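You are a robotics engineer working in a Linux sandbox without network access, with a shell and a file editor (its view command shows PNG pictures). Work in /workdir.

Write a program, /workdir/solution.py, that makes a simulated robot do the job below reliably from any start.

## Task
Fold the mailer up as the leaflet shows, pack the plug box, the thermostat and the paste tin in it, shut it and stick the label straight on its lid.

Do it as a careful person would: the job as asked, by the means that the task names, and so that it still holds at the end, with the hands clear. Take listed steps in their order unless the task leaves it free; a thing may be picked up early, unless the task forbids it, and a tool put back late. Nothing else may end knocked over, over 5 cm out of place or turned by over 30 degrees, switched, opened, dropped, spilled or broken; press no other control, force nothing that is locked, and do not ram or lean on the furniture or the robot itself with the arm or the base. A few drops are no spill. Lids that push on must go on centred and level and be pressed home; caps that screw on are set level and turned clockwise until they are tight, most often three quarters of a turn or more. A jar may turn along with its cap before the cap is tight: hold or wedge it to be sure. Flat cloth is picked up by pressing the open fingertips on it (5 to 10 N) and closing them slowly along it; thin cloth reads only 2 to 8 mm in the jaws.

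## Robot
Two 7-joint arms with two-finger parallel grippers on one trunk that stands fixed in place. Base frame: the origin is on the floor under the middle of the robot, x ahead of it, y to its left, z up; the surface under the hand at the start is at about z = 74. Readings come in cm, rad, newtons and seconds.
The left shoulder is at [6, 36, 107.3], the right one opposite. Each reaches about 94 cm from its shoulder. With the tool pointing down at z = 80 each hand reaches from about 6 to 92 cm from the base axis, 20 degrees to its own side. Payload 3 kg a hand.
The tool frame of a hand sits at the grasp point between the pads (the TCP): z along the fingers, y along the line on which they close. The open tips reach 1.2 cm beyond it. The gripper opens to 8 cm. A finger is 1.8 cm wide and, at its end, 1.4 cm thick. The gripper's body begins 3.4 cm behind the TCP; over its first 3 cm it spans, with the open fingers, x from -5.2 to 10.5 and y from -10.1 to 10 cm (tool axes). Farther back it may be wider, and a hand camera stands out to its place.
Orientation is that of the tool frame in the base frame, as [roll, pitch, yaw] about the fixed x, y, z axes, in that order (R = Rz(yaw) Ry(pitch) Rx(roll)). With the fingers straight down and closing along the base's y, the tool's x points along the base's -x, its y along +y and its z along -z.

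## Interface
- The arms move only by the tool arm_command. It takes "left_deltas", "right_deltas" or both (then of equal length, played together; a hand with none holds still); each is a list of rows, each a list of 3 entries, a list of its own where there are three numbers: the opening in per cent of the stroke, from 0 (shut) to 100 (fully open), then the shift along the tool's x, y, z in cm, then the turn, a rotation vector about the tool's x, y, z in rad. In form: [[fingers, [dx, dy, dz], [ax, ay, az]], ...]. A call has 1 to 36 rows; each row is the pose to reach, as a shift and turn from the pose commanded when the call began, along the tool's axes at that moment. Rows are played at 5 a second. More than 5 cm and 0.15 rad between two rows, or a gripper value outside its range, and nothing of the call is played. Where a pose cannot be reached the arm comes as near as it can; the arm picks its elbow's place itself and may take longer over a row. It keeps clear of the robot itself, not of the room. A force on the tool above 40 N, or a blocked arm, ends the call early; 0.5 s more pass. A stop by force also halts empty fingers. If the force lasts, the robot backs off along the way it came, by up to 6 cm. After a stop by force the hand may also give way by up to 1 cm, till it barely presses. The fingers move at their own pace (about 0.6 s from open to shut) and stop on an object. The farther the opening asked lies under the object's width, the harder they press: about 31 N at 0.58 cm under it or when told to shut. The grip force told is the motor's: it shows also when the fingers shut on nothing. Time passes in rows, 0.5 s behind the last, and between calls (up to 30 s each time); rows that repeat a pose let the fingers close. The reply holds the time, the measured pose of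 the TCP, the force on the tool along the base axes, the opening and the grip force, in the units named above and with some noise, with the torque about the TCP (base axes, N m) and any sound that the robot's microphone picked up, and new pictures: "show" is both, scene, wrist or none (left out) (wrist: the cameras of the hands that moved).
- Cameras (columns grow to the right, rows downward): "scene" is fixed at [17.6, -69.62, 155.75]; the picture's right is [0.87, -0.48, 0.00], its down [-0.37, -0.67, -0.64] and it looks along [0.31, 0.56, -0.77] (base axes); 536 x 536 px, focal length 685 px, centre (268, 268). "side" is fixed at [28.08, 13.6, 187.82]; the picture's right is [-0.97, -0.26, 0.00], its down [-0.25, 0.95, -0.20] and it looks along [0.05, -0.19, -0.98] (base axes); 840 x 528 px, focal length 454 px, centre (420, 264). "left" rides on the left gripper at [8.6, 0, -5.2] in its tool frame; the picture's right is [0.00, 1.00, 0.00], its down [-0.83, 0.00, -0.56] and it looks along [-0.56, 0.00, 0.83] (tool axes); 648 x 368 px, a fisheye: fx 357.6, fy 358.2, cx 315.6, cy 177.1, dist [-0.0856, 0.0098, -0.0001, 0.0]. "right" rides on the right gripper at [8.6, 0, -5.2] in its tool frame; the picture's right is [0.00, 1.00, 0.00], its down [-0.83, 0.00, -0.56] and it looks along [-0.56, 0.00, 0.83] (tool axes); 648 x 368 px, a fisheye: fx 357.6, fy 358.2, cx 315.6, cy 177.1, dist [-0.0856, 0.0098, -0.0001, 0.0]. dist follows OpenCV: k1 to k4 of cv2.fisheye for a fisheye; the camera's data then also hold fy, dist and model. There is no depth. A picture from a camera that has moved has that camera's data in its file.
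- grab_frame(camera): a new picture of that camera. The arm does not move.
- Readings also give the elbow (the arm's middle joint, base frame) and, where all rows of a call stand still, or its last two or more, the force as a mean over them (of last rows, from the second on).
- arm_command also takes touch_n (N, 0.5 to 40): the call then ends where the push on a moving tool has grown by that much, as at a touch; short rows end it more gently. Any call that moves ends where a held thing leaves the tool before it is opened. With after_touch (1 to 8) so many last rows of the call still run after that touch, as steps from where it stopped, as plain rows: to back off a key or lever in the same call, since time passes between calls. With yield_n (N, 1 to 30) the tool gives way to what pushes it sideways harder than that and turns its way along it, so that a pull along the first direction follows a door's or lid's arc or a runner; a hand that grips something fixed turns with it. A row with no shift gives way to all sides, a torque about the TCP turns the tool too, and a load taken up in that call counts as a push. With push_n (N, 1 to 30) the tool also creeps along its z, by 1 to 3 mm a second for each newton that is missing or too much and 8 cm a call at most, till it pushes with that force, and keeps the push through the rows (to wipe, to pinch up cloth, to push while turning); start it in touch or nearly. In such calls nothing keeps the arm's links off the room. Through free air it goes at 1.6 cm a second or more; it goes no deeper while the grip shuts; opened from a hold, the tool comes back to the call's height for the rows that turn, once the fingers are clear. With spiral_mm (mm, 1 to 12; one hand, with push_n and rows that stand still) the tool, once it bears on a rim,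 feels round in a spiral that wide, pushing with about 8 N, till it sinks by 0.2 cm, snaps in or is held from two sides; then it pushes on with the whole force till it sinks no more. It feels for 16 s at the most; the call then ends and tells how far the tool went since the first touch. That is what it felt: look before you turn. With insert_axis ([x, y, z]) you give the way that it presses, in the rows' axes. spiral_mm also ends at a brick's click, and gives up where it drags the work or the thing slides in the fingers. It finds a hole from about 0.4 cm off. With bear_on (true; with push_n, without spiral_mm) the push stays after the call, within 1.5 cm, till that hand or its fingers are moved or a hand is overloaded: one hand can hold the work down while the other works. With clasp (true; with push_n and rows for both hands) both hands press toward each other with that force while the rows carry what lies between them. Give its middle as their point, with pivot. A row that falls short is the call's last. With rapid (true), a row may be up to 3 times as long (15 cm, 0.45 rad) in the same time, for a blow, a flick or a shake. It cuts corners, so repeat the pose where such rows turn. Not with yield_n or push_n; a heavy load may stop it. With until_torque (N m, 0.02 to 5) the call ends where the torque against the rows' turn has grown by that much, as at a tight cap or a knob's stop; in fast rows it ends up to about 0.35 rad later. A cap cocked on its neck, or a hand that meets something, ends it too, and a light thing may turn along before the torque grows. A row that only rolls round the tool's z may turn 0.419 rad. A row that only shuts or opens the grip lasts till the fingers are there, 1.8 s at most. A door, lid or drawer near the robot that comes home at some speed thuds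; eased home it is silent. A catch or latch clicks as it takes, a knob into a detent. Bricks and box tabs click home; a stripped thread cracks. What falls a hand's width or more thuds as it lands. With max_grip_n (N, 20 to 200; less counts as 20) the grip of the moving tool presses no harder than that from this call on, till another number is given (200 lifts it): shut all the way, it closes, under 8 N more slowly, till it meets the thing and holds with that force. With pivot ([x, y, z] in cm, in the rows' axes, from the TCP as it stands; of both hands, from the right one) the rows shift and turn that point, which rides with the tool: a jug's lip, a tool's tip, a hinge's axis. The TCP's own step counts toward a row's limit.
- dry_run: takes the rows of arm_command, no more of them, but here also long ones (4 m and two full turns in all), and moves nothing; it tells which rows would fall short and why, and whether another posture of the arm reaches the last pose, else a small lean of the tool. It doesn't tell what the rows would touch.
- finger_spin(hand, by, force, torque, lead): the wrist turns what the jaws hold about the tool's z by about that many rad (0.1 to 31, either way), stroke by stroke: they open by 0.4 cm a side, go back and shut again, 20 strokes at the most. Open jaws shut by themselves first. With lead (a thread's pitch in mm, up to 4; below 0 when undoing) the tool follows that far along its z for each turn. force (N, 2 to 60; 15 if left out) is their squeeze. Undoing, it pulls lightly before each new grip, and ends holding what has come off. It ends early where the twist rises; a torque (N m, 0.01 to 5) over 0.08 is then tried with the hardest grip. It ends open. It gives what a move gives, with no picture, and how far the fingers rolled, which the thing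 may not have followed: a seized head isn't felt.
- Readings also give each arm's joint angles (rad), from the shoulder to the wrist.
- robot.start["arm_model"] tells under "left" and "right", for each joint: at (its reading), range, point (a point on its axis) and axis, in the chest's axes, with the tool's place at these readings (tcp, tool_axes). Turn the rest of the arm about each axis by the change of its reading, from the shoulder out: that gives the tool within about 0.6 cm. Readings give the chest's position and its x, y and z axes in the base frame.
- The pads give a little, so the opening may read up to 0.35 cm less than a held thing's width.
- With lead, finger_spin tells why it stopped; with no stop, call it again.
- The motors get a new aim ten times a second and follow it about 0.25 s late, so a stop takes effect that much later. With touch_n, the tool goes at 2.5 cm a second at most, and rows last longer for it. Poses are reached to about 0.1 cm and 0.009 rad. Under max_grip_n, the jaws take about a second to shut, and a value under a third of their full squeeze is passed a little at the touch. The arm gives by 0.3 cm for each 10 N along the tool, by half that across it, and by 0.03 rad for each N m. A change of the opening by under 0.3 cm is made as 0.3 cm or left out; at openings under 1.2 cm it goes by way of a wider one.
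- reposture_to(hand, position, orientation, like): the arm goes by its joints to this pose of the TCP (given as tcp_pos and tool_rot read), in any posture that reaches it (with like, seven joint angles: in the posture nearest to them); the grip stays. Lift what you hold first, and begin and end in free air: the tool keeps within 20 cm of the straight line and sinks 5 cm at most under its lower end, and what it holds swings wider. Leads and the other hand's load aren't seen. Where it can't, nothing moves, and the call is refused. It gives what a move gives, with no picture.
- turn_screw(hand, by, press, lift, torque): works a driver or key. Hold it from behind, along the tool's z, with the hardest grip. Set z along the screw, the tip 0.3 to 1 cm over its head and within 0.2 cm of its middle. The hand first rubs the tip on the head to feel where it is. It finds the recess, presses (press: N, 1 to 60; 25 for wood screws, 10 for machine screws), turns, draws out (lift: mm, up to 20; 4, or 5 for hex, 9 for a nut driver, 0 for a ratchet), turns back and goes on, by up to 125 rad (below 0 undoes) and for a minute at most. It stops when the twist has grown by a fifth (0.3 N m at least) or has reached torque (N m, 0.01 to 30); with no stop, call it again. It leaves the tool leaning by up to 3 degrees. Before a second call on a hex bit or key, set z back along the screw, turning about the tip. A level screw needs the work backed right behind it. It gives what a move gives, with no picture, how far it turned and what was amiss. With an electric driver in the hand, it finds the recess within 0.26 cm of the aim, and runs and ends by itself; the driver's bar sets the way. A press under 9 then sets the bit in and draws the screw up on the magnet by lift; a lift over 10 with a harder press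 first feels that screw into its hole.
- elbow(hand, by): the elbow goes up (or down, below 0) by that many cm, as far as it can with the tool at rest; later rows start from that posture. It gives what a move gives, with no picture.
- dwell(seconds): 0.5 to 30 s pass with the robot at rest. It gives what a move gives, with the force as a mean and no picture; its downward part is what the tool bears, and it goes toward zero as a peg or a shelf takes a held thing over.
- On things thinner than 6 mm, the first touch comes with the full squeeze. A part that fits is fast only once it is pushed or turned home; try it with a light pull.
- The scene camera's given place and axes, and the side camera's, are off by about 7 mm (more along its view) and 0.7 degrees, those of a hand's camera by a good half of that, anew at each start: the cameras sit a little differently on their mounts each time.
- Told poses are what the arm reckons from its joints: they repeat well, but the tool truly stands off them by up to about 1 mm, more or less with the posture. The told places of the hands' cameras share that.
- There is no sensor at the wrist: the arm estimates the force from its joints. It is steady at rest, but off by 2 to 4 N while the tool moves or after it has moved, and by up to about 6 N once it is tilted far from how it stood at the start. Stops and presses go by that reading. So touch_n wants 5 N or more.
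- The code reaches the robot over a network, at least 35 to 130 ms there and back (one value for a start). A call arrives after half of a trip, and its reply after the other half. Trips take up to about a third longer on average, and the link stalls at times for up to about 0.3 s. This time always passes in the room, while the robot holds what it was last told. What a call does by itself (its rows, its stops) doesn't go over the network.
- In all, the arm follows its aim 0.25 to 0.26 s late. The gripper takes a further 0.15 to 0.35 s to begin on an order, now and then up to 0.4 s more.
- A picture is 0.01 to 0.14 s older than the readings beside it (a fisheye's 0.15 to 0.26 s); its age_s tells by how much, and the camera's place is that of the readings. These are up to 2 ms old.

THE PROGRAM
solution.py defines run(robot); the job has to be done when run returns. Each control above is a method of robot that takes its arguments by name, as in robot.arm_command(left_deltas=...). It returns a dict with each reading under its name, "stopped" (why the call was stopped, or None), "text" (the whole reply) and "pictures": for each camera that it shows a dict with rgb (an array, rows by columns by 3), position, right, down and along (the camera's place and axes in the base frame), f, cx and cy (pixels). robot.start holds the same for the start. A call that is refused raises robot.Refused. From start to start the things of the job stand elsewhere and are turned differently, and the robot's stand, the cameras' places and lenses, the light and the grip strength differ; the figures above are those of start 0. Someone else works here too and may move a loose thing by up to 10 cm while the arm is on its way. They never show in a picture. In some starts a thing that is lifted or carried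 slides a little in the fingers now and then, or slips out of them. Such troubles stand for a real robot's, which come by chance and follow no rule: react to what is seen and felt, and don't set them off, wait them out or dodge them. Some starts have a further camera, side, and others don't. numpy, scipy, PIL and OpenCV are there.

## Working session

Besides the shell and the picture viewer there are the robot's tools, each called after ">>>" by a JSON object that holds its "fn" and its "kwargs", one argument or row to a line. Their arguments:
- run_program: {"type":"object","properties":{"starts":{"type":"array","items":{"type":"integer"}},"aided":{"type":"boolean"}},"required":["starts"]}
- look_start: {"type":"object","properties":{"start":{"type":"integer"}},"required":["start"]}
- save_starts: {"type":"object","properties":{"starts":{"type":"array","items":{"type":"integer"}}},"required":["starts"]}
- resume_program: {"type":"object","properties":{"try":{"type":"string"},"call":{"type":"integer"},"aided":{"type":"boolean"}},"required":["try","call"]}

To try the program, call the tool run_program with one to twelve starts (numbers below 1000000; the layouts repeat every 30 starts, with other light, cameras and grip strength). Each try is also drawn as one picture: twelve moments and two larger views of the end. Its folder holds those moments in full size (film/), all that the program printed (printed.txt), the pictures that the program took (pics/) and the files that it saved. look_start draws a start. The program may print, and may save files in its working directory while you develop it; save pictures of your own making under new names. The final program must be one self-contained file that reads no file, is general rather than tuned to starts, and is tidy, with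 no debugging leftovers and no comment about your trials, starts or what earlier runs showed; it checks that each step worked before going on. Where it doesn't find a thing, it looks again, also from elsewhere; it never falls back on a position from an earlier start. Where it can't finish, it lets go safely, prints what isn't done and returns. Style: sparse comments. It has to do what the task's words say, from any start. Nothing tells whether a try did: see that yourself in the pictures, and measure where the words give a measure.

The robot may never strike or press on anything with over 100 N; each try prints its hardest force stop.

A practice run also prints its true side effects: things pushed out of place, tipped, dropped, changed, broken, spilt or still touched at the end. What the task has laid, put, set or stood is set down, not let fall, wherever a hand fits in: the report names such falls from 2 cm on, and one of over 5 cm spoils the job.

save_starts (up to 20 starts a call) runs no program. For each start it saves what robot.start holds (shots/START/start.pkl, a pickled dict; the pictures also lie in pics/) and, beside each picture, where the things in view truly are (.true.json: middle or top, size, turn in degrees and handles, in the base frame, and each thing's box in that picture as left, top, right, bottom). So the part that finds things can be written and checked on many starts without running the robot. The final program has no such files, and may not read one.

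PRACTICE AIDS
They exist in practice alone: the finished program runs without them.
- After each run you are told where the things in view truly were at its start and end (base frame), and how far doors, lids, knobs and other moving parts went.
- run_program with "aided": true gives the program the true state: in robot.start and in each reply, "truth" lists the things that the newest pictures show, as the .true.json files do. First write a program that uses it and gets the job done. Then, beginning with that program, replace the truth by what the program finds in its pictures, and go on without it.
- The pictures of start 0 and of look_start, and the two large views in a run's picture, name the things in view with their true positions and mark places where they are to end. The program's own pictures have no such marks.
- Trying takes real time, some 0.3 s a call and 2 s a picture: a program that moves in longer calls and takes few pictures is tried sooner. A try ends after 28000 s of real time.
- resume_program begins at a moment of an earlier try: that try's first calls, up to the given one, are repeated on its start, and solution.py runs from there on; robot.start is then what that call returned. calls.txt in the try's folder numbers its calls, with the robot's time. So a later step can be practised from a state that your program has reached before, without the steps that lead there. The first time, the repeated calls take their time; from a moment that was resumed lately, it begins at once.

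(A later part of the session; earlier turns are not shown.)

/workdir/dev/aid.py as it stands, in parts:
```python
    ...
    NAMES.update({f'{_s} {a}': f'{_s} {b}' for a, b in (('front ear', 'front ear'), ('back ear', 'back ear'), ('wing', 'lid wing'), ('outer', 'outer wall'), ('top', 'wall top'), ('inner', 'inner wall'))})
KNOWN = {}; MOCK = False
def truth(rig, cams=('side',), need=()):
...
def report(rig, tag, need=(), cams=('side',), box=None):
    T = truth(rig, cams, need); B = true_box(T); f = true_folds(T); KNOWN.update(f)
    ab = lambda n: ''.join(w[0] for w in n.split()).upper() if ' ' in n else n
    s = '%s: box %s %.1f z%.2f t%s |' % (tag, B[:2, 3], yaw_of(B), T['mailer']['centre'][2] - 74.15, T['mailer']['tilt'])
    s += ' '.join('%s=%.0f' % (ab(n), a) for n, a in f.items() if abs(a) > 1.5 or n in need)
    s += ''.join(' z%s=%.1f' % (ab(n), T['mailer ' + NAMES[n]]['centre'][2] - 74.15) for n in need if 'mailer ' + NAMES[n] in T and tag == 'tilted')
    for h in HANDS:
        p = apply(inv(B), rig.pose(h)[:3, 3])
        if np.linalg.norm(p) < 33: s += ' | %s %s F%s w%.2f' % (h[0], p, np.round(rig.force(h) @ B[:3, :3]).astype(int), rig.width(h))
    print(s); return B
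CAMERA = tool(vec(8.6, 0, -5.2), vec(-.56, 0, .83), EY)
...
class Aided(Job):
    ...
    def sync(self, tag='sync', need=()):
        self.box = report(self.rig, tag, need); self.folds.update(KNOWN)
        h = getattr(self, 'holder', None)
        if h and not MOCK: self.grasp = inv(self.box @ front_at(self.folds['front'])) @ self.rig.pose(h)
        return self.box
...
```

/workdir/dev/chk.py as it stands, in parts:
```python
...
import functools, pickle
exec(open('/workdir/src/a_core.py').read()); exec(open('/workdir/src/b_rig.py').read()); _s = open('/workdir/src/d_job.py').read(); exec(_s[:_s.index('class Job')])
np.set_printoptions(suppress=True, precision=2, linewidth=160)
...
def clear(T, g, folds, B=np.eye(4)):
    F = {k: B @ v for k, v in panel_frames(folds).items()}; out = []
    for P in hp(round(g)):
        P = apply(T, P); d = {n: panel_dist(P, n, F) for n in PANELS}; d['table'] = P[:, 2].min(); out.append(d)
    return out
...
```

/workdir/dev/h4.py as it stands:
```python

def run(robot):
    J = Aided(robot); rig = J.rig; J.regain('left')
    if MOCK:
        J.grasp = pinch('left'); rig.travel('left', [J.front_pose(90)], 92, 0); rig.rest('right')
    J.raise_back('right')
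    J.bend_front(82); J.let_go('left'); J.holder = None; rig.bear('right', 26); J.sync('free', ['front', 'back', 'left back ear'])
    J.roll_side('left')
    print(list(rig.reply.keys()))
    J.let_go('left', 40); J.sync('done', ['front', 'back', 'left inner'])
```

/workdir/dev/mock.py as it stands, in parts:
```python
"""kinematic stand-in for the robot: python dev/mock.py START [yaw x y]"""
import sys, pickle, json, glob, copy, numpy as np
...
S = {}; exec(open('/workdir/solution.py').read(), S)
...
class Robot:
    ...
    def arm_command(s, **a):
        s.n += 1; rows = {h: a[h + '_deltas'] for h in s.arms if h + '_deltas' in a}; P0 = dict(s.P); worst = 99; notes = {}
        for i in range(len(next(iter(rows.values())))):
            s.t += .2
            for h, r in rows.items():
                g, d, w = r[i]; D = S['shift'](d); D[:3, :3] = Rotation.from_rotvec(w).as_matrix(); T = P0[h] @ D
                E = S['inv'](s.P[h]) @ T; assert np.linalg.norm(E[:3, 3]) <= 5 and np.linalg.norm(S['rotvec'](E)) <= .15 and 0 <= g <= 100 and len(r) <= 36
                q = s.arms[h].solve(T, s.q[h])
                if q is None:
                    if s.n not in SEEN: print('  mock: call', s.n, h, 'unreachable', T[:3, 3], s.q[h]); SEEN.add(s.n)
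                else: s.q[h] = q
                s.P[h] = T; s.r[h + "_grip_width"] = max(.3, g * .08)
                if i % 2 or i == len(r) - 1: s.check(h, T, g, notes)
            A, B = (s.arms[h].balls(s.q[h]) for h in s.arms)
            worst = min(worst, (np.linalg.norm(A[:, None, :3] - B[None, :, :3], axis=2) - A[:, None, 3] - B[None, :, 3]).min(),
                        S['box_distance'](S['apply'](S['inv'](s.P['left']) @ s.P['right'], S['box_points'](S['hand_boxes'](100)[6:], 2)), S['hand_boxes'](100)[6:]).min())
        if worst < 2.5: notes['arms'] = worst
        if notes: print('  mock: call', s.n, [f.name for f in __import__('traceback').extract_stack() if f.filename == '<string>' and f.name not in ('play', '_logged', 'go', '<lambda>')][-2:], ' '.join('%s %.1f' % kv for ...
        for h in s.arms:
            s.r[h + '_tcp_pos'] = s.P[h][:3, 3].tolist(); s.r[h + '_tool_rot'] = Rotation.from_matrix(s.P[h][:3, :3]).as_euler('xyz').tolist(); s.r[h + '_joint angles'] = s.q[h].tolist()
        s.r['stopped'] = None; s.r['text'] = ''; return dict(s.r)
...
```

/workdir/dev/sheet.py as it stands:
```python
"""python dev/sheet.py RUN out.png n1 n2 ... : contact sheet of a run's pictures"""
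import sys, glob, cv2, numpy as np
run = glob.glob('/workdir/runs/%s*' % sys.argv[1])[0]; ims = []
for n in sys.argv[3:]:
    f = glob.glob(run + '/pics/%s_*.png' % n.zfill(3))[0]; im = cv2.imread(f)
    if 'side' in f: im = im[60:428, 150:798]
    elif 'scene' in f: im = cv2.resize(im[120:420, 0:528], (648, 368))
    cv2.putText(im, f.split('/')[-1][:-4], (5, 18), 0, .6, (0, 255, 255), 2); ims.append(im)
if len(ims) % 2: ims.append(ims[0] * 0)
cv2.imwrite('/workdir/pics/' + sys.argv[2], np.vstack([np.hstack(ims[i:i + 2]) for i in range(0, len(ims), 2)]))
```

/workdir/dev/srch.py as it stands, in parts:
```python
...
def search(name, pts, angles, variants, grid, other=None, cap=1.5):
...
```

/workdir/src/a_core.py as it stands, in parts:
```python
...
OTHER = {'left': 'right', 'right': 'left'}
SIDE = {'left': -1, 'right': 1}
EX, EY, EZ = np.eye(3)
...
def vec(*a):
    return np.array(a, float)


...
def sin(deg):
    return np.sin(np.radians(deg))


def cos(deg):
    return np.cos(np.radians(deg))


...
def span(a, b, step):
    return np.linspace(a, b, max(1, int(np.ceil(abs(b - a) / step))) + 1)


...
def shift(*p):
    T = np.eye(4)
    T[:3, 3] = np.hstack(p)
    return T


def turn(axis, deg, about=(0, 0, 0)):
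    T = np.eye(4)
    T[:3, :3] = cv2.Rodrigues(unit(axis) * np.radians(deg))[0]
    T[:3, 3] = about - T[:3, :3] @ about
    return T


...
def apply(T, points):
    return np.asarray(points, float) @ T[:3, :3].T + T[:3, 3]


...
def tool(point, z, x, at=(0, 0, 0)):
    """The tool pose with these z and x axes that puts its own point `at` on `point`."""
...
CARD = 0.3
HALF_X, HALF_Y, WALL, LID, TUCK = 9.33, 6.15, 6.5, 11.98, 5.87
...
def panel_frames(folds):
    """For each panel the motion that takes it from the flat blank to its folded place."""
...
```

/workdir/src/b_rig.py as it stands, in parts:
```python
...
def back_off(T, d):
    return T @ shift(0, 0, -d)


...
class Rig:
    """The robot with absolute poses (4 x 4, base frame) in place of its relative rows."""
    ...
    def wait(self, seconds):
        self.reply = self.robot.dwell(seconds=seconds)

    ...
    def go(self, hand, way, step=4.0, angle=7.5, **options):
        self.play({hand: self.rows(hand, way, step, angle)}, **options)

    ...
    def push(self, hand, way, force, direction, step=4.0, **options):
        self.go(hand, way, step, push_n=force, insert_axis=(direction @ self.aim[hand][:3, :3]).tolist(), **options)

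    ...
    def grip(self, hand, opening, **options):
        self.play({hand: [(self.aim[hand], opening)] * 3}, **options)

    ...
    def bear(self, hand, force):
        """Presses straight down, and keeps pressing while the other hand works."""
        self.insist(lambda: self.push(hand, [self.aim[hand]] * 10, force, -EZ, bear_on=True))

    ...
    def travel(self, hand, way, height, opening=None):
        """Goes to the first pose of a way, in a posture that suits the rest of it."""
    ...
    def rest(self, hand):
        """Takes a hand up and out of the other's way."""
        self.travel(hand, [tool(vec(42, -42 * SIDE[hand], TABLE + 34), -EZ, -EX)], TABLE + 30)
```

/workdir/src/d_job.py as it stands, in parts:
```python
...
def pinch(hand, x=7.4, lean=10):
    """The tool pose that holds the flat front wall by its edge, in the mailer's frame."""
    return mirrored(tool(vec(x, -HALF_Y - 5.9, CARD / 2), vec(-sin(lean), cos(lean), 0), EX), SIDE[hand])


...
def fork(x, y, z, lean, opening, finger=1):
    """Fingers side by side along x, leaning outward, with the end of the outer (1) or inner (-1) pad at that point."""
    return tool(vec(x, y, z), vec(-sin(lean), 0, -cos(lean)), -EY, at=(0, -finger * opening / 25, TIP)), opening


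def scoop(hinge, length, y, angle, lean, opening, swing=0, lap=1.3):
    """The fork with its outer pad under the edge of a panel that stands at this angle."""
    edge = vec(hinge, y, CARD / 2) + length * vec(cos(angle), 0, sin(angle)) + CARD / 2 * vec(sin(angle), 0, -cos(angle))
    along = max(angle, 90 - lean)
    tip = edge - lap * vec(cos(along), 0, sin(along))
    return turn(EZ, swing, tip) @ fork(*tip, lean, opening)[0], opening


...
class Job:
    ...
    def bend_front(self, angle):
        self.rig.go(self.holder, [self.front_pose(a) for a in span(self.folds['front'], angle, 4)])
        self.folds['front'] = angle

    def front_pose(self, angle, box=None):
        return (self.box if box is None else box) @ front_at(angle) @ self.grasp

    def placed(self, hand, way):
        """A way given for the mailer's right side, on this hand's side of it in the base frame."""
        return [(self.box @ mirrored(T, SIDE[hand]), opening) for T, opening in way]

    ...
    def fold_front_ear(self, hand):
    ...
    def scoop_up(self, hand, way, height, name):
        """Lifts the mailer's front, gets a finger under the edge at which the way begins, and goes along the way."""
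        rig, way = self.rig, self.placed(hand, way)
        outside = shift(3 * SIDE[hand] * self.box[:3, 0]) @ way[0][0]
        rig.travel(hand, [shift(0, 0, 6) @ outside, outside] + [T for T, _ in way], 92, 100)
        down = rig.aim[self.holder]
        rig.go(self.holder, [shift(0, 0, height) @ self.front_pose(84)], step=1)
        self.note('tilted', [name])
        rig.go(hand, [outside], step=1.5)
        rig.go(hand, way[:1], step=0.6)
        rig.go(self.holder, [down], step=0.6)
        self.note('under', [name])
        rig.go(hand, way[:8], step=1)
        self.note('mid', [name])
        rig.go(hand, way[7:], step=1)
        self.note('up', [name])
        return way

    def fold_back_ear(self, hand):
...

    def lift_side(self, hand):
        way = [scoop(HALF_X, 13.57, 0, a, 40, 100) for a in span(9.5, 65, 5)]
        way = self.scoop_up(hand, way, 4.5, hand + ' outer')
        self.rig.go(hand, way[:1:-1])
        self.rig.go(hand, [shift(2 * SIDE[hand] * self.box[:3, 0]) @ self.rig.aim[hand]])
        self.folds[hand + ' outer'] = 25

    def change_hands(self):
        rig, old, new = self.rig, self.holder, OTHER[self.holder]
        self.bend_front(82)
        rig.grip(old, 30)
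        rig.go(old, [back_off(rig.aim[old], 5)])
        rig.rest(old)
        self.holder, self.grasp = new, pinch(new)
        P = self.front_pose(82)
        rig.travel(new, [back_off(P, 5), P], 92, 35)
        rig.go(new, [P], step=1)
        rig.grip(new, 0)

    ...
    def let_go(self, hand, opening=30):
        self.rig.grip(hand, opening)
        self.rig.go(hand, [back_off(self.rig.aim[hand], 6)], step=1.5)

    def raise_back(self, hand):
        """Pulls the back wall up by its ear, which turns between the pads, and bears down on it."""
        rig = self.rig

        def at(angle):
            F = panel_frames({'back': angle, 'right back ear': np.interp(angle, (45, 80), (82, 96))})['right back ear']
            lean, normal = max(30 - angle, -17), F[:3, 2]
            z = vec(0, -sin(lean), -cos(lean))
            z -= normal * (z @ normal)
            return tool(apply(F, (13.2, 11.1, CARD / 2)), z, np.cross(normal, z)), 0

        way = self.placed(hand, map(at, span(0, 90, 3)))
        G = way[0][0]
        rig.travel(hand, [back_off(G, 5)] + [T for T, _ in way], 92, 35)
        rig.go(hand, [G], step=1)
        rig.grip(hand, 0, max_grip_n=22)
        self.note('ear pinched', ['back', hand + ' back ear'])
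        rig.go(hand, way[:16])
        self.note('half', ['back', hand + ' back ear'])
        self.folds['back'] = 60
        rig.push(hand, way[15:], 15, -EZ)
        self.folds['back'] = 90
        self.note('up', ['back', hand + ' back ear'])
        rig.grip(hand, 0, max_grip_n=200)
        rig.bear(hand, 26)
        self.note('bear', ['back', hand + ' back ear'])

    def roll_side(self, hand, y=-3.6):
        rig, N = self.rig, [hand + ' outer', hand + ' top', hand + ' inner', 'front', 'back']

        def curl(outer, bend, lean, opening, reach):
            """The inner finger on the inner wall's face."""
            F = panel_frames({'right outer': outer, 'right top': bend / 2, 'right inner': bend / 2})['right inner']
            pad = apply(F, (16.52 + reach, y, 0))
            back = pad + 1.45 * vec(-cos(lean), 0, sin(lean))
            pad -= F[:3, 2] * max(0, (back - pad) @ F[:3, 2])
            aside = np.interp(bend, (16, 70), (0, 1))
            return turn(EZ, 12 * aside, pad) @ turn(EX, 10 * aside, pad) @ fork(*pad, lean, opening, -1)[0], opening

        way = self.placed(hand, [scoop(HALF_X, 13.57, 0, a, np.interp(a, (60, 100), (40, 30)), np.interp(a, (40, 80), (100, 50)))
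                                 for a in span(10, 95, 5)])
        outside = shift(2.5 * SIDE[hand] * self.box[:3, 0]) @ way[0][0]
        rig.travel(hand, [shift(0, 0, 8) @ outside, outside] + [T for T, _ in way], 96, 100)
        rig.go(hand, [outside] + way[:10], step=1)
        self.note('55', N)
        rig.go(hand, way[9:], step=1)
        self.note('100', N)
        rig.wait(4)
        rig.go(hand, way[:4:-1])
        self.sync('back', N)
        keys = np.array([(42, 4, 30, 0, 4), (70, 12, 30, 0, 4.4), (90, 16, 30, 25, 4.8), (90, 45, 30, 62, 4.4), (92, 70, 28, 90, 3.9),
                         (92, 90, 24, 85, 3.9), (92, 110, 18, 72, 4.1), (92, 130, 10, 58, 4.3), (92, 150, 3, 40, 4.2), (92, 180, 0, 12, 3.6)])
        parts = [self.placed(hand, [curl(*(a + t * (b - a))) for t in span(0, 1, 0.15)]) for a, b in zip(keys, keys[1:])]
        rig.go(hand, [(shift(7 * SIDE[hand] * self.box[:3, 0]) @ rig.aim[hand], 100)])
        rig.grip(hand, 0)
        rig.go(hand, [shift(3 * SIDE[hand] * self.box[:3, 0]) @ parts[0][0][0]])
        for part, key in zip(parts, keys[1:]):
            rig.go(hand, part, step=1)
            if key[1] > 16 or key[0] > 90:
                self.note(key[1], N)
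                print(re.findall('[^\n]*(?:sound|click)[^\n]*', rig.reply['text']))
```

```bash
cd /workdir && python - <<'E'
s=open('src/d_job.py').read()
s=s.replace("(45, 80), (82, 96))","(45, 80), (82, 98))").replace("max(30 - angle, -17)","max(30 - angle, -15)")
i=s.index('    def lift_side'); j=s.index('    def change_hands')
s=s[:i]+'''    def side_sweep(self, hand, top):
        return [scoop(HALF_X, 13.57, 0, a, np.interp(a, (60, 100), (40, 30)), np.interp(a, (60, 85), (100, 50)))
                for a in span(9.5, top, 5)]

    def leave_side(self, hand, way):
        rig = self.rig
        rig.go(hand, way[:1:-1] if len(way) < 14 else way[:5:-1])
        rig.go(hand, [shift((2 if len(way) < 14 else 7) * SIDE[hand] * self.box[:3, 0]) @ rig.aim[hand]])

    def lift_side(self, hand, top):
        way = self.scoop_up(hand, self.side_sweep(hand, top), 4.5, hand + ' outer')
        if top > 90:
            self.rig.wait(5)
        self.leave_side(hand, way)
        self.folds[hand + ' outer'] = 25 if top < 90 else 50

'''+s[j:]
s=s.replace("""        rig.go(self.holder, [down], step=0.6)
""","""        rig.go(self.holder, [shift(0, 0, -0.25) @ down], step=0.6)
""").replace("""        self.note('up', [name])
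        return way""","""        self.note('up', [name])
        return way""")
s=s.replace("def roll_side(self, hand, y=-3.6):","def roll_side(self, hand, y=-3.9):").replace("turn(EZ, 12 * aside, pad) @ turn(EX, 10 * aside, pad)","turn(EZ, 15 * aside, pad) @ turn(EX, 15 * aside, pad)")
i=s.index("        way = self.placed(hand, [scoop(HALF_X, 13.57, 0, a, np.interp(a, (60, 100), (40, 30)), np.interp(a, (40, 80)"); j=s.index("        keys = np.array([(42")
s=s[:i]+s[j:]
i=s.index("        rig.go(hand, [(shift(7 * SIDE[hand] * self.box[:3, 0]) @ rig.aim[hand], 100)])"); j=s.index("        for part, key in zip")
s=s[:i]+"""        outside = shift(3 * SIDE[hand] * self.box[:3, 0]) @ parts[0][0][0]
        rig.travel(hand, [shift(0, 0, 8) @ outside, outside] + [T for part in parts for T, _ in part], 96, 0)
        rig.go(hand, [outside])
"""+s[j:]
s=s.replace("""                print(re.findall('[^\\n]*(?:sound|click)[^\\n]*', rig.reply['text']))\n""","")
open('src/d_job.py','w').write(s)
s=open('dev/aid.py').read()
s=s.replace("    print(s); return B","    print(s + ''.join(SOUNDS)); SOUNDS.clear(); return B").replace("KNOWN = {};","""SOUNDS = []
_play = Rig.play
def _heard(self, *a, **k):
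    try: return _play(self, *a, **k)
    finally: SOUNDS.extend(' <%s>' % x[:70] for x in self.reply['text'].splitlines() if re.search('sound|click|hear|thud', x))
Rig.play = _heard
KNOWN = {};""")
open('dev/aid.py','w').write(s)
E
cat > dev/h5.py <<'E'

def run(robot):
    J = Aided(robot); rig = J.rig; J.regain('right')
    if MOCK:
        J.grasp = pinch('right'); rig.travel('right', [J.front_pose(90)], 92, 0); rig.rest('left')
    note = J.note; J.note = lambda *a: None
    J.fold_back_ear('left'); J.sync('LBE', ['left back ear'])
    J.note = note; J.lift_side('left', 94); J.sync('LS', ['left outer']); J.note = lambda *a: None
    J.change_hands(); J.sync('changed', ['front'])
    J.fold_front_ear('right')
    J.fold_back_ear('right')
    J.lift_side('right', 65); J.sync('RS', ['right outer']); J.note = note
    J.raise_back('right')
    J.bend_front(82); J.let_go('left'); J.holder = None; rig.bear('right', 26); J.sync('free', ['front', 'back', 'left back ear'])
    J.roll_side('left')
    J.let_go('left', 40); J.sync('done', ['front', 'back', 'left inner'])
E
grep -n "resume" runs/052_start15/printed.txt | cut -c1-200; FOLDS='{"front":90,"left front ear":80}' ./mk h5 15 -90.6 52.3 6.9
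```

```text
1:resume: box [52.1  7. ] -90.0 z-0.05 t0 |front=90 LFE=78 | l [-13.01  -2.71  12.44] F[ 1  0 -2] w0.00 | r [ 6.91 -6.15  6.17] F[-1 -1  6] w0.28
  mock: call 27 ['change_hands', '_heard'] l:left inner 0.1
  mock: call 28 ['grip', '_heard'] l:left inner 0.1
  mock: call 29 ['bend_front', '_heard'] l:left inner -1.1
  mock: call 31 ['fold_front_ear', '_heard'] r:right front ear 0.5 arms 2.1
  mock: call 32 ['fold_front_ear', '_heard'] arms 2.1
  mock: call 35 ['scoop_up', '_heard'] l:left inner -0.3
  mock: call 38 ['scoop_up', '_heard'] l:left inner -1.1
  mock: call 44 ['scoop_up', '_heard'] l:left inner -0.5
  mock: call 47 ['scoop_up', '_heard'] l:left inner -1.1
  mock: call 56 ['push', '_heard'] r:front 0.3
  mock: call 57 ['grip', '_heard'] r:front 0.3 r:lid 0.3 r:right wing 0.4
  mock: call 58 ['push', '_heard'] r:front 0.3 r:lid 0.3 r:right wing 0.4
  mock: call 59 ['bend_front', '_heard'] l:left inner -0.4
  mock: call 60 ['grip', '_heard'] l:left inner 0.1
  mock: call 62 ['push', '_heard'] r:front 0.2 r:lid 0.3 r:right wing 0.4
  mock: call 67 ['roll_side', '_heard'] l:left inner -0.5
  mock: call 68 ['roll_side', '_heard'] l:left inner -2.0 arms 2.1
  mock: call 69 ['roll_side', '_heard'] l:left inner -2.5 arms 1.4
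  mock: call 70 ['roll_side', '_heard'] l:left inner -2.5 arms 1.1
  mock: call 71 ['roll_side', '_heard'] l:left inner -2.2 arms -0.2
  mock: call 72 ['roll_side', '_heard'] l:left inner -1.7 arms -0.4
  mock: call 73 ['roll_side', '_heard'] l:front 0.3 l:left inner -1.6 arms -0.8
  mock: call 74 ['grip', '_heard'] l:front 0.4 l:left inner -1.6 arms -0.8
  mock: call 75 ['let_go', '_heard'] l:left inner -0.5 arms -0.2
mock ok 75 calls 159 s
```

```bash
cd /workdir && python - <<'E'
s=open('dev/mock.py').read()
i=s.index("            worst = min(worst"); j=s.index("        if notes:")
s=s[:i]+"""            worst = min(worst, (np.linalg.norm(A[:, None, :3] - B[None, :, :3], axis=2) - A[:, None, 3] - B[None, :, 3]).min())
            hh = S['box_distance'](S['apply'](S['inv'](s.P['left']) @ s.P['right'], S['box_points'](S['hand_boxes'](100)[6:], 2)), S['hand_boxes'](100)[6:]).min()
            if hh < 1.5: notes['hands'] = min(hh, notes.get('hands', 9))
        if worst < 2.5: notes['arms'] = worst
"""+s[j:]
s=s.replace("('play', '_logged', 'go', '<lambda>')","('play', '_heard', 'go', '<lambda>', 'push', 'insist', 'grip')")
open('dev/mock.py','w').write(s)
s=open('src/d_job.py').read()
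i=s.index('    def side_sweep'); j=s.index('    def change_hands')
s=s[:i]+'''    def lift_side(self, hand):
        way = self.scoop_up(hand, [side_scoop(a) for a in span(9.5, 65, 5)], 4.5, hand + ' outer')
        self.rig.go(hand, way[:1:-1])
        self.rig.go(hand, [shift(2 * SIDE[hand] * self.box[:3, 0]) @ self.rig.aim[hand]])
        self.folds[hand + ' outer'] = 25

'''+s[j:]
s=s.replace("""

ITEMS =""","""

def side_scoop(angle):
    return scoop(HALF_X, 13.57, 0, angle, np.interp(angle, (60, 100), (40, 30)), np.interp(angle, (60, 85), (100, 50)))


def back_ear_pinch(angle):
    \"\"\"The tool on the back ear while the back wall stands at this angle.\"\"\"
    F = panel_frames({'back': angle, 'right back ear': np.interp(angle, (40, 70), (82, 98))})['right back ear']
    lean, normal = max(30 - angle, -15), F[:3, 2]
    z = vec(0, -sin(lean), -cos(lean))
    z -= normal * (z @ normal)
    return tool(apply(F, (13.2, 11.0, CARD / 2)), z, np.cross(normal, z)), 0


ITEMS =""")
i=s.index('    def raise_back'); j=s.index('    def roll_side')
s=s[:i]+'''    def raise_back(self, hand):
        """Pulls the back wall up by its ear, which turns between the pads."""
        rig = self.rig
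        way = self.placed(hand, map(back_ear_pinch, span(0, 81, 3)))
        G = way[0][0]
        rig.travel(hand, [back_off(G, 5)] + [T for T, _ in way], 92, 35)
        rig.go(hand, [G], step=1)
        rig.grip(hand, 0, max_grip_n=22)
        rig.go(hand, way)
        self.folds['back'] = 75
        self.note('up', ['back', hand + ' back ear'])

    def seat_back(self, hand):
        """Presses the back ear down onto the floor, which also keeps the mailer from turning."""
        rig = self.rig
        start, *way = (T for T, _ in self.placed(hand, map(back_ear_pinch, span(self.folds['back'], 91, 2))))
        rig.push(hand, [shift(T[:3, 3] - start[:3, 3]) @ rig.aim[hand] for T in way], 15, -EZ)
        rig.grip(hand, 0, max_grip_n=200)
        rig.bear(hand, 26)
        self.folds['back'] = 92
        self.note('seated', ['back', hand + ' back ear'])

'''+s[j:]
s=s.replace("""        keys = np.array([(42""","""        way = self.placed(hand, map(side_scoop, span(9, 94, 5)))
        outside = shift(2.5 * SIDE[hand] * self.box[:3, 0]) @ way[0][0]
        rig.travel(hand, [shift(0, 0, 8) @ outside, outside] + [T for T, _ in way], 96, 100)
        rig.go(hand, [outside] + way[:12], step=1)
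        self.note('64', N)
        if self.folds['back'] < 85:
            self.seat_back(OTHER[hand])
        rig.go(hand, way[11:], step=1)
        self.note('94', N)
        rig.wait(4)
        rig.go(hand, way[:4:-1])
        rig.go(hand, [(shift(7 * SIDE[hand] * self.box[:3, 0]) @ rig.aim[hand], 100)])
        rig.grip(hand, 0)
        self.sync('back', N)
        keys = np.array([(42""")
s=s.replace("""        outside = shift(3 * SIDE[hand] * self.box[:3, 0]) @ parts[0][0][0]
        rig.travel(hand, [shift(0, 0, 8) @ outside, outside] + [T for part in parts for T, _ in part], 96, 0)
        rig.go(hand, [outside])
""","""        rig.go(hand, [shift(3 * SIDE[hand] * self.box[:3, 0]) @ parts[0][0][0]])
""").replace("shift(0, 0, -0.25) @ down","down")
open('src/d_job.py','w').write(s)
s=open('dev/h4.py').read().replace("rig.bear('right', 26); ","").replace("    print(list(rig.reply.keys()))\n","")
open('dev/h4.py','w').write(s)
E
FOLDS='{"front":90,"left front ear":80,"right front ear":82,"left back ear":80,"right back ear":82,"left outer":17,"right outer":25}' ./mk h4 15 -90.6 52.3 6.9
```

```text
  mock: call 13 ['roll_side', 'seat_back'] r:front -0.1 r:right front ear 0.4
  mock: call 14 ['roll_side', 'seat_back'] r:front -0.1 r:right front ear 0.4
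  mock: call 15 ['seat_back', 'bear'] r:front -0.1 r:right front ear 0.4
  mock: call 25 ['run', 'roll_side'] hands 1.1
  mock: call 26 ['run', 'roll_side'] hands 0.4 arms 1.5
  mock: call 27 ['run', 'roll_side'] hands 0.4 arms -0.6
  mock: call 28 ['run', 'roll_side'] hands 0.9 arms -0.6
  mock: call 29 ['run', 'roll_side'] hands 1.5 l:front 0.3 arms 0.3
  mock: call 30 ['run', 'let_go'] l:front 0.4 arms 0.3
  mock: call 31 ['run', 'let_go'] arms 0.9
mock ok 31 calls 62 s
```

>>> {"fn": "resume_program", "kwargs": {
  "try": "052_start15",
  "call": 177,
  "aided": true
}}

```text
start 15: the program ran to its end; ended at 450 s after 82 calls; force stops 0; side effects: order box lid is still touched; order box right back ear is still touched; picture: runs/056_start15/film.png
truly, at the start (base frame, cm): mailer middle [54.0, -5.3, 74.1], turned -83.0 degrees; plug box middle [47.8, 32.7, 74.9], turned -22.0 degrees; mailer inside top [54.4, -5.3, 74.3], turned -83.0 degrees; thermostat middle [82.0, 23.6, 76.2], turned 160.0 degrees; paste tin middle [58.5, 25.8, 75.2], turned 167.0 degrees; label middle [64.7, -35.7, 81.5], turned -121.0 degrees; label feeder middle [66.9, -37.0, 77.7], turned -121.0 degrees; mailer left inner wall middle [51.6, 14.3, 74.1], turned to 0.0 degrees (shut 90.0, open 0.0); mailer right inner wall middle [56.4, -24.9, 74.1], turned to 0.0 degrees (shut 90.0, open 0.0); mailer right wall top middle [56.0, -21.4, 74.1], turned to 0.0 degrees (shut 90.0, open 0.0); mailer right outer wall middle [55.5, -17.8, 74.1], turned to 0.0 degrees (shut 90.0, open 0.0); mailer right back ear middle [64.6, -15.9, 74.1], turned to 0.0 degrees (shut 90.0, open 0.0); mailer left wall top middle [52.1, 10.8, 74.1], turned to 0.0 degrees (shut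 90.0, open 0.0); mailer left outer wall middle [52.5, 7.2, 74.1], turned to 0.0 degrees (shut 90.0, open 0.0); mailer right front ear middle [46.2, -18.1, 74.1], turned to -0.0 degrees (shut 90.0, open 0.0); mailer right lid wing middle [73.9, -13.6, 74.1], turned to 0.0 degrees (shut 90.0, open 0.0)
truly, at the end (base frame, cm): mailer middle [50.7, 7.8, 74.1], turned -90.0 degrees; plug box middle [46.0, 54.0, 74.9], turned 0.0 degrees; mailer inside top [51.1, 7.8, 74.3], turned -90.0 degrees; thermostat middle [66.0, 54.0, 76.2], turned 160.0 degrees; paste tin middle [57.0, 54.0, 75.2], turned 167.0 degrees; label middle [64.7, -35.7, 81.5], turned -121.0 degrees; mailer right back ear middle [54.1, -0.9, 77.2], turned to 97.6 degrees (shut 90.0, open 0.0); mailer right outer wall middle [50.7, -4.7, 75.2], turned to 18.8 degrees (shut 90.0, open 0.0); mailer right front ear middle [46.6, -1.6, 77.8], turned to 82.6 degrees (shut 90.0, open 0.0); mailer left wall top middle [50.8, 17.1, 81.0], turned to 24.6 degrees (shut 90.0, open 0.0); mailer left front ear middle [46.7, 16.8, 77.8], turned to 89.2 degrees (shut 90.0, open 0.0); mailer left inner wall middle [50.8, 14.3, 79.6], turned to 99.0 degrees (shut 90.0, open 0.0); mailer right wall top middle [50.7, -8.1, 76.4], turned to 1.1 degrees (shut 90.0, open 0.0); mailer left outer wall middle [50.8, 17.2, 77.4], turned to 88.7 degrees (shut 90.0, open 0.0); mailer right lid wing middle [56.7, -2.9, 86.7], turned to 0.3 degrees (shut 90.0, open 0.0); mailer back wall middle [56.8, 7.8, 77.4], turned to 91.6 degrees (shut 90.0, open 0.0)
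truly, parts that move: mailer left inner wall turns from 90 (shut) to 0 (open) degrees: 0 at the start, 0 to 118.6 on the way, 99 at the end; mailer right inner wall turns from 90 (shut) to 0 (open) degrees: 0 at the start, 0 to 1.3 on the way, 1.2 at the end; mailer right wall top turns from 90 (shut) to 0 (open) degrees: 0 at the start, 0 to 1.3 on the way, 1.1 at the end; mailer right outer wall turns from 90 (shut) to 0 (open) degrees: 0 at the start, 0 to 25.1 on the way, 18.8 at the end; mailer right back ear turns from 90 (shut) to 0 (open) degrees: 0 at the start, 0 to 98.8 on the way, 97.6 at the end; mailer left wall top turns from 90 (shut) to 0 (open) degrees: 0 at the start, 0 to 32.9 on the way, 24.6 at the end; mailer left outer wall turns from 90 (shut) to 0 (open) degrees: 0 at the start, 0 to 90.3 on the way, 88.7 at the end; mailer right front ear turns from 90 (shut) to 0 (open) degrees: -0 at the start, -0 to 82.8 on the way, 82.6 at the end
 w0.28 | r [21.12 -0.03  6.65] F[-3  0  1] w8.00
up: box [51.6  6.8] -92.9 z0.05 t0 |front=91 back=66 LFE=80 LBE=80 LO=11 RFE=83 RBE=98 RO=17 | l [-7.52 -6.04  6.09] F[-6 -8  1] w0.30 | r [8.4 4.2 6.2] F[ 6  5 13] w0.28
free: box [51.2  7.1] -91.7 z0.05 t1 |front=80 back=66 LFE=78 RFE=83 RBE=98 RO=18 | l [-8.09 -6.71 11.89] F[ 1  1 -2] w2.42 | r [8.49 4.26 6.22] F[ 1  1 11] w0.28
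64: box [51.1  7.2] -91.1 z0.25 t2 |back=66 LBE=80 LO=57 LT=5 LI=4 RFE=83 RBE=98 RO=18 | l [-12.68   0.28  14.32] F[ 1 -1 -3] w7.42 | r [8.58 4.2  6.2 ] F[ 2 -1 12] w0.28
seated: box [51.   7.3] -91.1 z-0.05 t0 |back=92 LO=61 LT=5 LI=4 RFE=83 RBE=98 RO=18 | l [-12.6    0.33  14.34] F[ 1 -1 -3] w7.42 | r [8.41 1.79 4.53] F[ 2 -5 26] w0.28
94: box [51.   7.3] -90.6 z-0.05 t0 |back=92 lid=-2 LW=-4 LT=10 LI=10 RFE=83 RBE=98 RO=18 | l [-7.43  0.36 14.52] F[ 0  0 -1] w4.13 | r [8.41 1.72 4.53] F[ 1 -5 26] w0.28
back: box [51.   7.3] -90.6 z-0.05 t0 |front=77 back=92 lid=-2 LT=1 LI=1 RFE=83 RBE=98 RO=18 | l [-24.34   0.66  10.02] F[ 1  0 -4] w0.00 | r [8.38 1.76 4.51] F[ 2 -3 26] w0.28
45.0: box [50.9  7.3] -90.0 z-0.05 t0 |back=92 LFE=89 LO=89 LT=14 LI=32 RFE=83 RBE=99 RO=18 | l [-9.12 -3.27 10.72] F[2 0 0] w4.94 | r [8.36 1.8  4.5 ] F[ 1 -2 25] w0.28
70.0: box [50.9  7.3] -90.0 z-0.05 t0 |back=92 LFE=89 LBE=90 LO=89 LT=13 LI=64 RFE=83 RBE=99 RO=18 | l [-8.6  -2.64  8.03] F[ 2 -1  2] w7.28 | r [8.35 1.81 4.51] F[ 0 -2 25] w0.28
90.0: box [50.9  7.3] -90.0 z-0.05 t0 |back=92 LFE=89 LBE=90 LO=89 LT=13 LI=84 RFE=83 RBE=99 RO=18 | l [-8.2  -2.75  6.93] F[1 0 2] w6.70 | r [8.35 1.83 4.52] F[ 0 -2 25] w0.28
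110.0: box [50.9  7.3] -90.0 z-0.05 t0 |front=75 LFE=90 LBE=90 LO=90 LT=12 LI=102 RFE=83 RBE=99 RO=18 | l [-7.72 -3.    5.99] F[1 0 3] w5.93 | r [8.33 1.85 4.51] F[ 0 -1 26] w0.28
130.0: box [50.9  7.3] -90.0 z-0.05 t0 |front=75 LFE=90 LBE=90 LO=90 LT=12 LI=119 RFE=83 RBE=99 RO=18 | l [-7.76 -3.1   5.22] F[-1  1  6] w4.70 | r [8.32 1.86 4.52] F[ 0 -1 25] w0.28
150.0: box [50.9  7.3] -90.0 z-0.05 t0 |front=76 LFE=90 LBE=90 LO=90 LT=25 LI=116 RFE=83 RBE=99 RO=18 | l [-7.9  -3.26  4.95] F[ 3  5 14] w4.02 | r [8.31 1.86 4.52] F[ 1 -1 25] w0.28
180.0: box [50.8  7.8] -90.0 z-0.05 t0 |front=77 LFE=90 LBE=90 LO=90 LT=32 LI=116 RFE=83 RBE=96 RO=18 | l [-8.06 -3.33  4.83] F[12  7  8] w3.43 | r [8.58 1.74 4.48] F[-6 -5 26] w0.28
done: box [50.7  7.8] -90.0 z-0.05 t0 |back=92 LFE=89 LO=89 LT=25 LI=99 RFE=83 RBE=98 RO=19 | l [-8.86 -5.28  9.99] F[ 1 -1 -1] w3.10 | r [8.51 1.86 4.47] F[-4 -7 28] w0.28
```

```bash
cd /workdir
python - <<'E'
s=open('src/d_job.py').read()
s=s.replace("""def side_scoop(angle):
    return scoop(HALF_X, 13.57, 0, angle, np.interp(angle, (60, 100), (40, 30)), np.interp(angle, (60, 85), (100, 50)))
""",'''def side_scoop(angle, y=0):
    return scoop(HALF_X, 13.57, y, angle, np.interp(angle, (60, 88), (40, 30)), np.interp(angle, (60, 88), (100, 55)))


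def curl(finger, y, keys):
    """The fork's way with one fingertip on the inner wall, through keys of the three folds, lean, opening, reach and aside."""
    keys, way = np.array(keys, float), []
    for t in span(0, len(keys) - 1, 1 / 6):
        outer, top, inner, lean, opening, reach, aside = (np.interp(t, range(len(keys)), k) for k in keys.T)
        F = panel_frames({'right outer': outer, 'right top': top, 'right inner': inner})['right inner']
        pad = apply(F, (16.52 + reach, y, 0))
        pad -= F[:3, 2] * max(0, 1.45 * finger * vec(cos(lean), 0, -sin(lean)) @ F[:3, 2])
        way.append((turn(EZ, aside, pad) @ turn(EX, aside, pad) @ fork(*pad, lean, opening, finger)[0], opening))
    return way
''')
i=s.index('    def roll_side')
s=s[:i]+'''    def roll_side(self, hand):
        rig, N = self.rig, [hand + ' outer', hand + ' top', hand + ' inner', 'front', 'back']
        outward = SIDE[hand] * self.box[:3, 0]
        way = self.placed(hand, [side_scoop(a, -1.4) for a in span(9, 84, 5)])
        bend = self.placed(hand, curl(1, -1.4, [(86, 4, 4, 30, 55, 2.2, 0), (92, 30, 6, 30, 55, 2.5, 0), (92, 60, 7, 30, 45, 3.1, 0),
                                                (92, 92, 8, 30, 10, 3.9, 0)]))
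        outside = shift(2.5 * outward) @ way[0][0]
        rig.travel(hand, [shift(0, 0, 8) @ outside, outside] + [T for T, _ in way + bend], 96, 100)
        rig.go(hand, [outside] + way[:12], step=1)
        self.note('64', N)
        if self.folds['back'] < 85:
            self.seat_back(OTHER[hand])
        rig.go(hand, way[11:] + bend[:7], step=1)
        self.note('30', N)
        rig.go(hand, bend[6:13], step=1)
        self.note('60', N)
        rig.go(hand, bend[12:], step=1)
        self.note('90', N)
        rig.wait(4)
        rig.go(hand, bend[:8:-1])
        rig.go(hand, [(shift(9 * outward + EZ) @ rig.aim[hand], 100), (shift(15 * outward + 2 * EZ) @ rig.aim[hand], 100)])
        rig.grip(hand, 0)
        self.sync('back', N)
        way = self.placed(hand, curl(-1, -3.9, [
            (45, 45, 3, 30, 0, 4, 0), (70, 55, 4, 30, 20, 4, 5), (90, 70, 6, 28, 85, 3.9, 15), (92, 85, 10, 24, 85, 3.9, 15),
            (92, 88, 25, 18, 72, 4.1, 15), (92, 90, 42, 10, 58, 4.3, 15), (92, 90, 60, 3, 40, 4.2, 15), (92, 90, 90, 0, 14, 3.6, 15)]))
        rig.go(hand, [shift(3 * outward) @ way[0][0]])
        for k in range(7):
            rig.go(hand, way[6 * k:6 * k + 7], step=1)
            if k:
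                self.note(k, N)
'''
open('src/d_job.py','w').write(s)
s=open('dev/aid.py').read()
s=s.replace("        if np.linalg.norm(p) < 33:","        if np.linalg.norm(p) < 33 and h not in QUIET:").replace("SOUNDS = []","SOUNDS = []; QUIET = []")
s=s.replace("if abs(a) > 1.5 or n in need)","if abs(a - LAST.get(n, 0)) > 1.5 or n in need); LAST.update({n: a for n, a in f.items() if abs(a - LAST.get(n, 0)) > 1.5})").replace("SOUNDS = [];","SOUNDS = []; LAST = {};")
open('dev/aid.py','w').write(s)
E
FOLDS='{"front":90,"left front ear":80,"right front ear":82,"left back ear":80,"right back ear":82,"left outer":17,"right outer":25}' ./mk h4 15 -90.6 52.3 6.9
```

```text
  mock: call 13 ['roll_side', 'seat_back'] r:front -0.1 r:right front ear 0.4
  mock: call 14 ['roll_side', 'seat_back'] r:front -0.1 r:right front ear 0.4
  mock: call 15 ['seat_back', 'bear'] r:front -0.1 r:right front ear 0.4
  mock: call 17 ['run', 'roll_side'] hands 1.2
  mock: call 18 ['run', 'roll_side'] hands -0.6
  mock: call 19 ['run', 'roll_side'] hands -0.6
  mock: call 24 ['run', 'roll_side'] hands 1.5
  mock: call 25 ['run', 'roll_side'] hands 0.8
  mock: call 26 ['run', 'roll_side'] hands 0.4 arms 1.5
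  mock: call 27 ['run', 'roll_side'] hands 0.6 arms -0.8
  mock: call 28 ['run', 'roll_side'] hands 1.1 l:front 0.4 arms -0.8
  mock: call 29 ['run', 'roll_side'] l:front 0.2 arms 0.3
  mock: call 30 ['run', 'let_go'] l:front 0.4 arms 0.3
  mock: call 31 ['run', 'let_go'] arms 0.9
mock ok 31 calls 62 s
```

```bash
cd /workdir && python - <<'E'
s=open('src/d_job.py').read()
s=s.replace("""[(86, 4, 4, 30, 55, 2.2, 0), (92, 30, 6, 30, 55, 2.5, 0), (92, 60, 7, 30, 45, 3.1, 0),
                                                (92, 92, 8, 30, 10, 3.9, 0)]""","""[(86, 4, 4, 32, 55, 2.2, 0), (92, 30, 6, 38, 55, 2.5, 3), (92, 60, 7, 42, 30, 3.0, 6),
                                                (92, 92, 8, 42, 5, 3.7, 8)]""").replace("curl(1, -1.4,","curl(1, -2,").replace("side_scoop(a, -1.4)","side_scoop(a, -2)")
open('src/d_job.py','w').write(s)
E
FOLDS='{"front":90,"left front ear":80,"right front ear":82,"left back ear":80,"right back ear":82,"left outer":17,"right outer":25}' ./mk h4 15 -90.6 52.3 6.9
```

```text
  mock: call 13 ['roll_side', 'seat_back'] r:front -0.1 r:right front ear 0.4
  mock: call 14 ['roll_side', 'seat_back'] r:front -0.1 r:right front ear 0.4
  mock: call 15 ['seat_back', 'bear'] r:front -0.1 r:right front ear 0.4
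  mock: call 18 ['run', 'roll_side'] hands 0.9
  mock: call 19 ['run', 'roll_side'] hands 0.9
  mock: call 24 ['run', 'roll_side'] hands 1.5
  mock: call 25 ['run', 'roll_side'] hands 0.8
  mock: call 26 ['run', 'roll_side'] hands 0.4 arms 1.5
  mock: call 27 ['run', 'roll_side'] hands 0.6 arms -0.8
  mock: call 28 ['run', 'roll_side'] hands 1.1 l:front 0.4 arms -0.8
  mock: call 29 ['run', 'roll_side'] l:front 0.2 arms 0.3
  mock: call 30 ['run', 'let_go'] l:front 0.4 arms 0.3
  mock: call 31 ['run', 'let_go'] arms 0.9
mock ok 31 calls 62 s
```

>>> {"fn": "resume_program", "kwargs": {
  "try": "052_start15",
  "call": 177,
  "aided": true
}}

```text
start 15: the program ran to its end; ended at 452 s after 83 calls; force stops 0; side effects: order box lid is still touched; order box right back ear is still touched; picture: runs/057_start15/film.png
truly, at the start (base frame, cm): mailer middle [54.0, -5.3, 74.1], turned -83.0 degrees; plug box middle [47.8, 32.7, 74.9], turned -22.0 degrees; mailer inside top [54.4, -5.3, 74.3], turned -83.0 degrees; thermostat middle [82.0, 23.6, 76.2], turned 160.0 degrees; paste tin middle [58.5, 25.8, 75.2], turned 167.0 degrees; label middle [64.7, -35.7, 81.5], turned -121.0 degrees; label feeder middle [66.9, -37.0, 77.7], turned -121.0 degrees; mailer left inner wall middle [51.6, 14.3, 74.1], turned to 0.0 degrees (shut 90.0, open 0.0); mailer right inner wall middle [56.4, -24.9, 74.1], turned to 0.0 degrees (shut 90.0, open 0.0); mailer right wall top middle [56.0, -21.4, 74.1], turned to 0.0 degrees (shut 90.0, open 0.0); mailer right outer wall middle [55.5, -17.8, 74.1], turned to 0.0 degrees (shut 90.0, open 0.0); mailer right back ear middle [64.6, -15.9, 74.1], turned to 0.0 degrees (shut 90.0, open 0.0); mailer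 left wall top middle [52.1, 10.8, 74.1], turned to 0.0 degrees (shut 90.0, open 0.0); mailer left outer wall middle [52.5, 7.2, 74.1], turned to 0.0 degrees (shut 90.0, open 0.0); mailer right front ear middle [46.2, -18.1, 74.1], turned to -0.0 degrees (shut 90.0, open 0.0); mailer right lid wing middle [73.9, -13.6, 74.1], turned to 0.0 degrees (shut 90.0, open 0.0)
truly, at the end (base frame, cm): mailer middle [50.5, 7.5, 74.1], turned -89.0 degrees; plug box middle [46.0, 54.0, 74.9], turned 0.0 degrees; mailer inside top [50.9, 7.5, 74.3], turned -89.0 degrees; thermostat middle [66.0, 54.0, 76.2], turned 160.0 degrees; paste tin middle [57.0, 54.0, 75.2], turned 167.0 degrees; label middle [64.7, -35.7, 81.5], turned -121.0 degrees; mailer right back ear middle [54.1, -1.0, 77.2], turned to 99.1 degrees (shut 90.0, open 0.0); mailer right outer wall middle [50.8, -4.9, 75.2], turned to 18.4 degrees (shut 90.0, open 0.0); mailer left wall top middle [50.3, 16.7, 80.9], turned to 45.7 degrees (shut 90.0, open 0.0); mailer right front ear middle [46.8, -1.9, 77.6], turned to 82.6 degrees (shut 90.0, open 0.0); mailer left front ear middle [46.4, 16.4, 77.6], turned to 89.3 degrees (shut 90.0, open 0.0); mailer left inner wall middle [50.4, 14.6, 78.6], turned to 98.3 degrees (shut 90.0, open 0.0); mailer right wall top middle [50.9, -8.3, 76.3], turned to 1.1 degrees (shut 90.0, open 0.0); mailer left outer wall middle [50.3, 16.9, 77.4], turned to 88.7 degrees (shut 90.0, open 0.0); mailer back wall middle [56.6, 7.7, 77.4], turned to 91.5 degrees (shut 90.0, open 0.0); mailer right lid wing middle [56.8, -3.0, 86.7], turned to 0.3 degrees (shut 90.0, open 0.0)
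truly, parts that move: mailer left inner wall turns from 90 (shut) to 0 (open) degrees: 0 at the start, 0 to 124.7 on the way, 98.3 at the end; mailer right inner wall turns from 90 (shut) to 0 (open) degrees: 0 at the start, 0 to 1.3 on the way, 1.2 at the end; mailer right wall top turns from 90 (shut) to 0 (open) degrees: 0 at the start, 0 to 1.3 on the way, 1.1 at the end; mailer right outer wall turns from 90 (shut) to 0 (open) degrees: 0 at the start, 0 to 25.1 on the way, 18.4 at the end; mailer right back ear turns from 90 (shut) to 0 (open) degrees: 0 at the start, 0 to 99.2 on the way, 99.1 at the end; mailer left wall top turns from 90 (shut) to 0 (open) degrees: 0 at the start, 0 to 59.2 on the way, 45.7 at the end; mailer left outer wall turns from 90 (shut) to 0 (open) degrees: 0 at the start, 0 to 90.4 on the way, 88.7 at the end; mailer right front ear turns from 90 (shut) to 0 (open) degrees: -0 at the start, -0 to 82.8 on the way, 82.6 at the end
resume: box [52.3  6.9] -90.6 z0.05 t0 |front=89 LFE=79 LO=17 RFE=83 RBE=82 RO=25 | l [-7.46 -6.19  6.15] F[ 0  0 -2] w0.28 | r [21.12 -0.03  6.65] F[-3  0  1] w8.00
up: box [51.6  6.8] -92.9 z0.05 t0 |back=66 LBE=80 LO=11 RBE=98 RO=16 | l [-7.53 -6.07  6.08] F[-6 -8  0] w0.30 | r [8.41 4.2  6.2 ] F[ 6  5 12] w0.29
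free: box [51.2  7.2] -91.7 z0.05 t1 |front=80 back=66 RO=18 | l [-8.04 -6.72 11.89] F[ 1  1 -2] w2.41 | r [8.57 4.23 6.22] F[ 2  1 12] w0.28
64: box [51.1  7.2] -91.1 z0.25 t2 |back=66 LO=57 LT=5 LI=4 | l [-12.8   -1.78  14.39] F[ 1 -1 -3] w7.51 | r [8.57 4.16 6.24] F[ 1 -2 12] w0.28
seated: box [50.9  7.3] -91.1 z-0.05 t0 |back=92 LFE=81 RBE=98 | l [-12.7  -1.6  14.4] F[ 1 -1 -3] w7.51 | r [8.36 1.81 4.53] F[ 2 -6 27] w0.28
30: box [50.9  7.3] -90.6 z-0.05 t0 |back=92 LFE=91 LW=-7 LO=90 LT=19 LI=21 | l [-6.55 -1.73 11.66] F[-3  0 -2] w4.40 | r [8.36 1.76 4.53] F[ 2 -6 28] w0.28
60: box [50.8  7.3] -90.6 z-0.05 t0 |back=92 LFE=93 LBE=90 LO=90 LT=39 LI=30 | l [-6.02 -1.69 10.55] F[-1 -2  3] w2.36 | r [8.38 1.9  4.54] F[ 2 -5 27] w0.28
90: box [50.8  7.3] -90.0 z-0.05 t0 |front=77 LFE=97 LO=90 LT=59 LI=45 | l [-5.35 -1.46  8.37] F[-1  0  4] w0.31 | r [8.4  1.85 4.56] F[ 1 -4 27] w0.28
back: box [50.9  7.3] -90.0 z-0.05 t0 |front=77 back=92 lid=-3 LW=-3 LT=52 | l [-20.94  -1.15  12.93] F[ 1  0 -4] w0.00 | r [8.38 1.77 4.53] F[ 1 -3 26] w0.28
1: box [50.9  7.3] -90.0 z-0.05 t0 |back=92 LFE=93 LO=90 LT=48 LI=35 | l [-8.38 -2.81  7.47] F[ 2 -1  0] w6.84 | r [8.33 1.8  4.54] F[ 0 -1 24] w0.28
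2: box [50.9  7.3] -90.0 z-0.05 t0 |back=92 LO=90 LT=54 LI=48 | l [-8.02 -2.83  6.2 ] F[1 0 1] w6.82 | r [8.33 1.8  4.54] F[ 0 -2 25] w0.28
3: box [50.9  7.3] -90.0 z-0.05 t0 |front=78 LO=90 LT=55 LI=65 | l [-7.71 -3.13  5.39] F[2 0 1] w5.80 | r [8.33 1.81 4.54] F[ 0 -1 25] w0.28
4: box [50.8  7.3] -90.0 z-0.05 t0 |front=78 back=91 LO=90 LT=48 LI=90 | l [-7.77 -3.3   4.64] F[-2  2  3] w4.58 | r [8.32 1.92 4.53] F[ 0 -1 25] w0.28
5: box [50.8  7.3] -89.4 z-0.05 t0 |front=79 back=91 LO=90 LT=46 LI=107 RBE=99 | l [-8.12 -3.36  4.31] F[-2  4  6] w3.36 | r [8.34 1.84 4.53] F[ 0 -1 26] w0.28
6: box [50.5  7.5] -88.3 z-0.05 t0 |back=91 LFE=90 LO=90 LT=48 LI=125 | l [-8.9  -3.22  4.23] F[4 1 3] w1.74 | r [8.32 1.81 4.51] F[-4 -4 26] w0.28
done: box [50.5  7.5] -88.9 z-0.05 t0 |back=92 LO=89 LT=46 LI=99 | l [-9.31 -4.95 10.  ] F[ 2  0 -2] w3.20 | r [8.3  1.89 4.49] F[-4 -3 25] w0.28
```

```bash
cd /workdir && ls runs/057_start15/pics | grep png | tail -22 | tr '\n' ' '; tail -12 runs/057_start15/calls.txt; n=$(ls runs/057_start15/pics | grep -E '(left|right).png' | tail -4 | cut -c1-3); python dev/sheet.py 057 a.png $n
```

```text
274_right.png 276_side.png 277_scene.png 278_left.png 279_right.png 281_side.png 282_scene.png 283_left.png 284_right.png 287_side.png 288_scene.png 289_left.png 290_right.png 292_side.png 294_side.png 295_scene.png 296_left.png 297_right.png 300_side.png 301_scene.png 302_left.png 303_right.png 249 445.3 s grab_frame
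250 448.3 s arm_command
251 448.4 s grab_frame
252 448.4 s grab_frame
253 448.5 s grab_frame
254 448.6 s grab_frame
255 450.4 s arm_command
256 451.8 s arm_command
257 451.9 s grab_frame
258 452.0 s grab_frame
259 452.1 s grab_frame
260 452.2 s grab_frame
```

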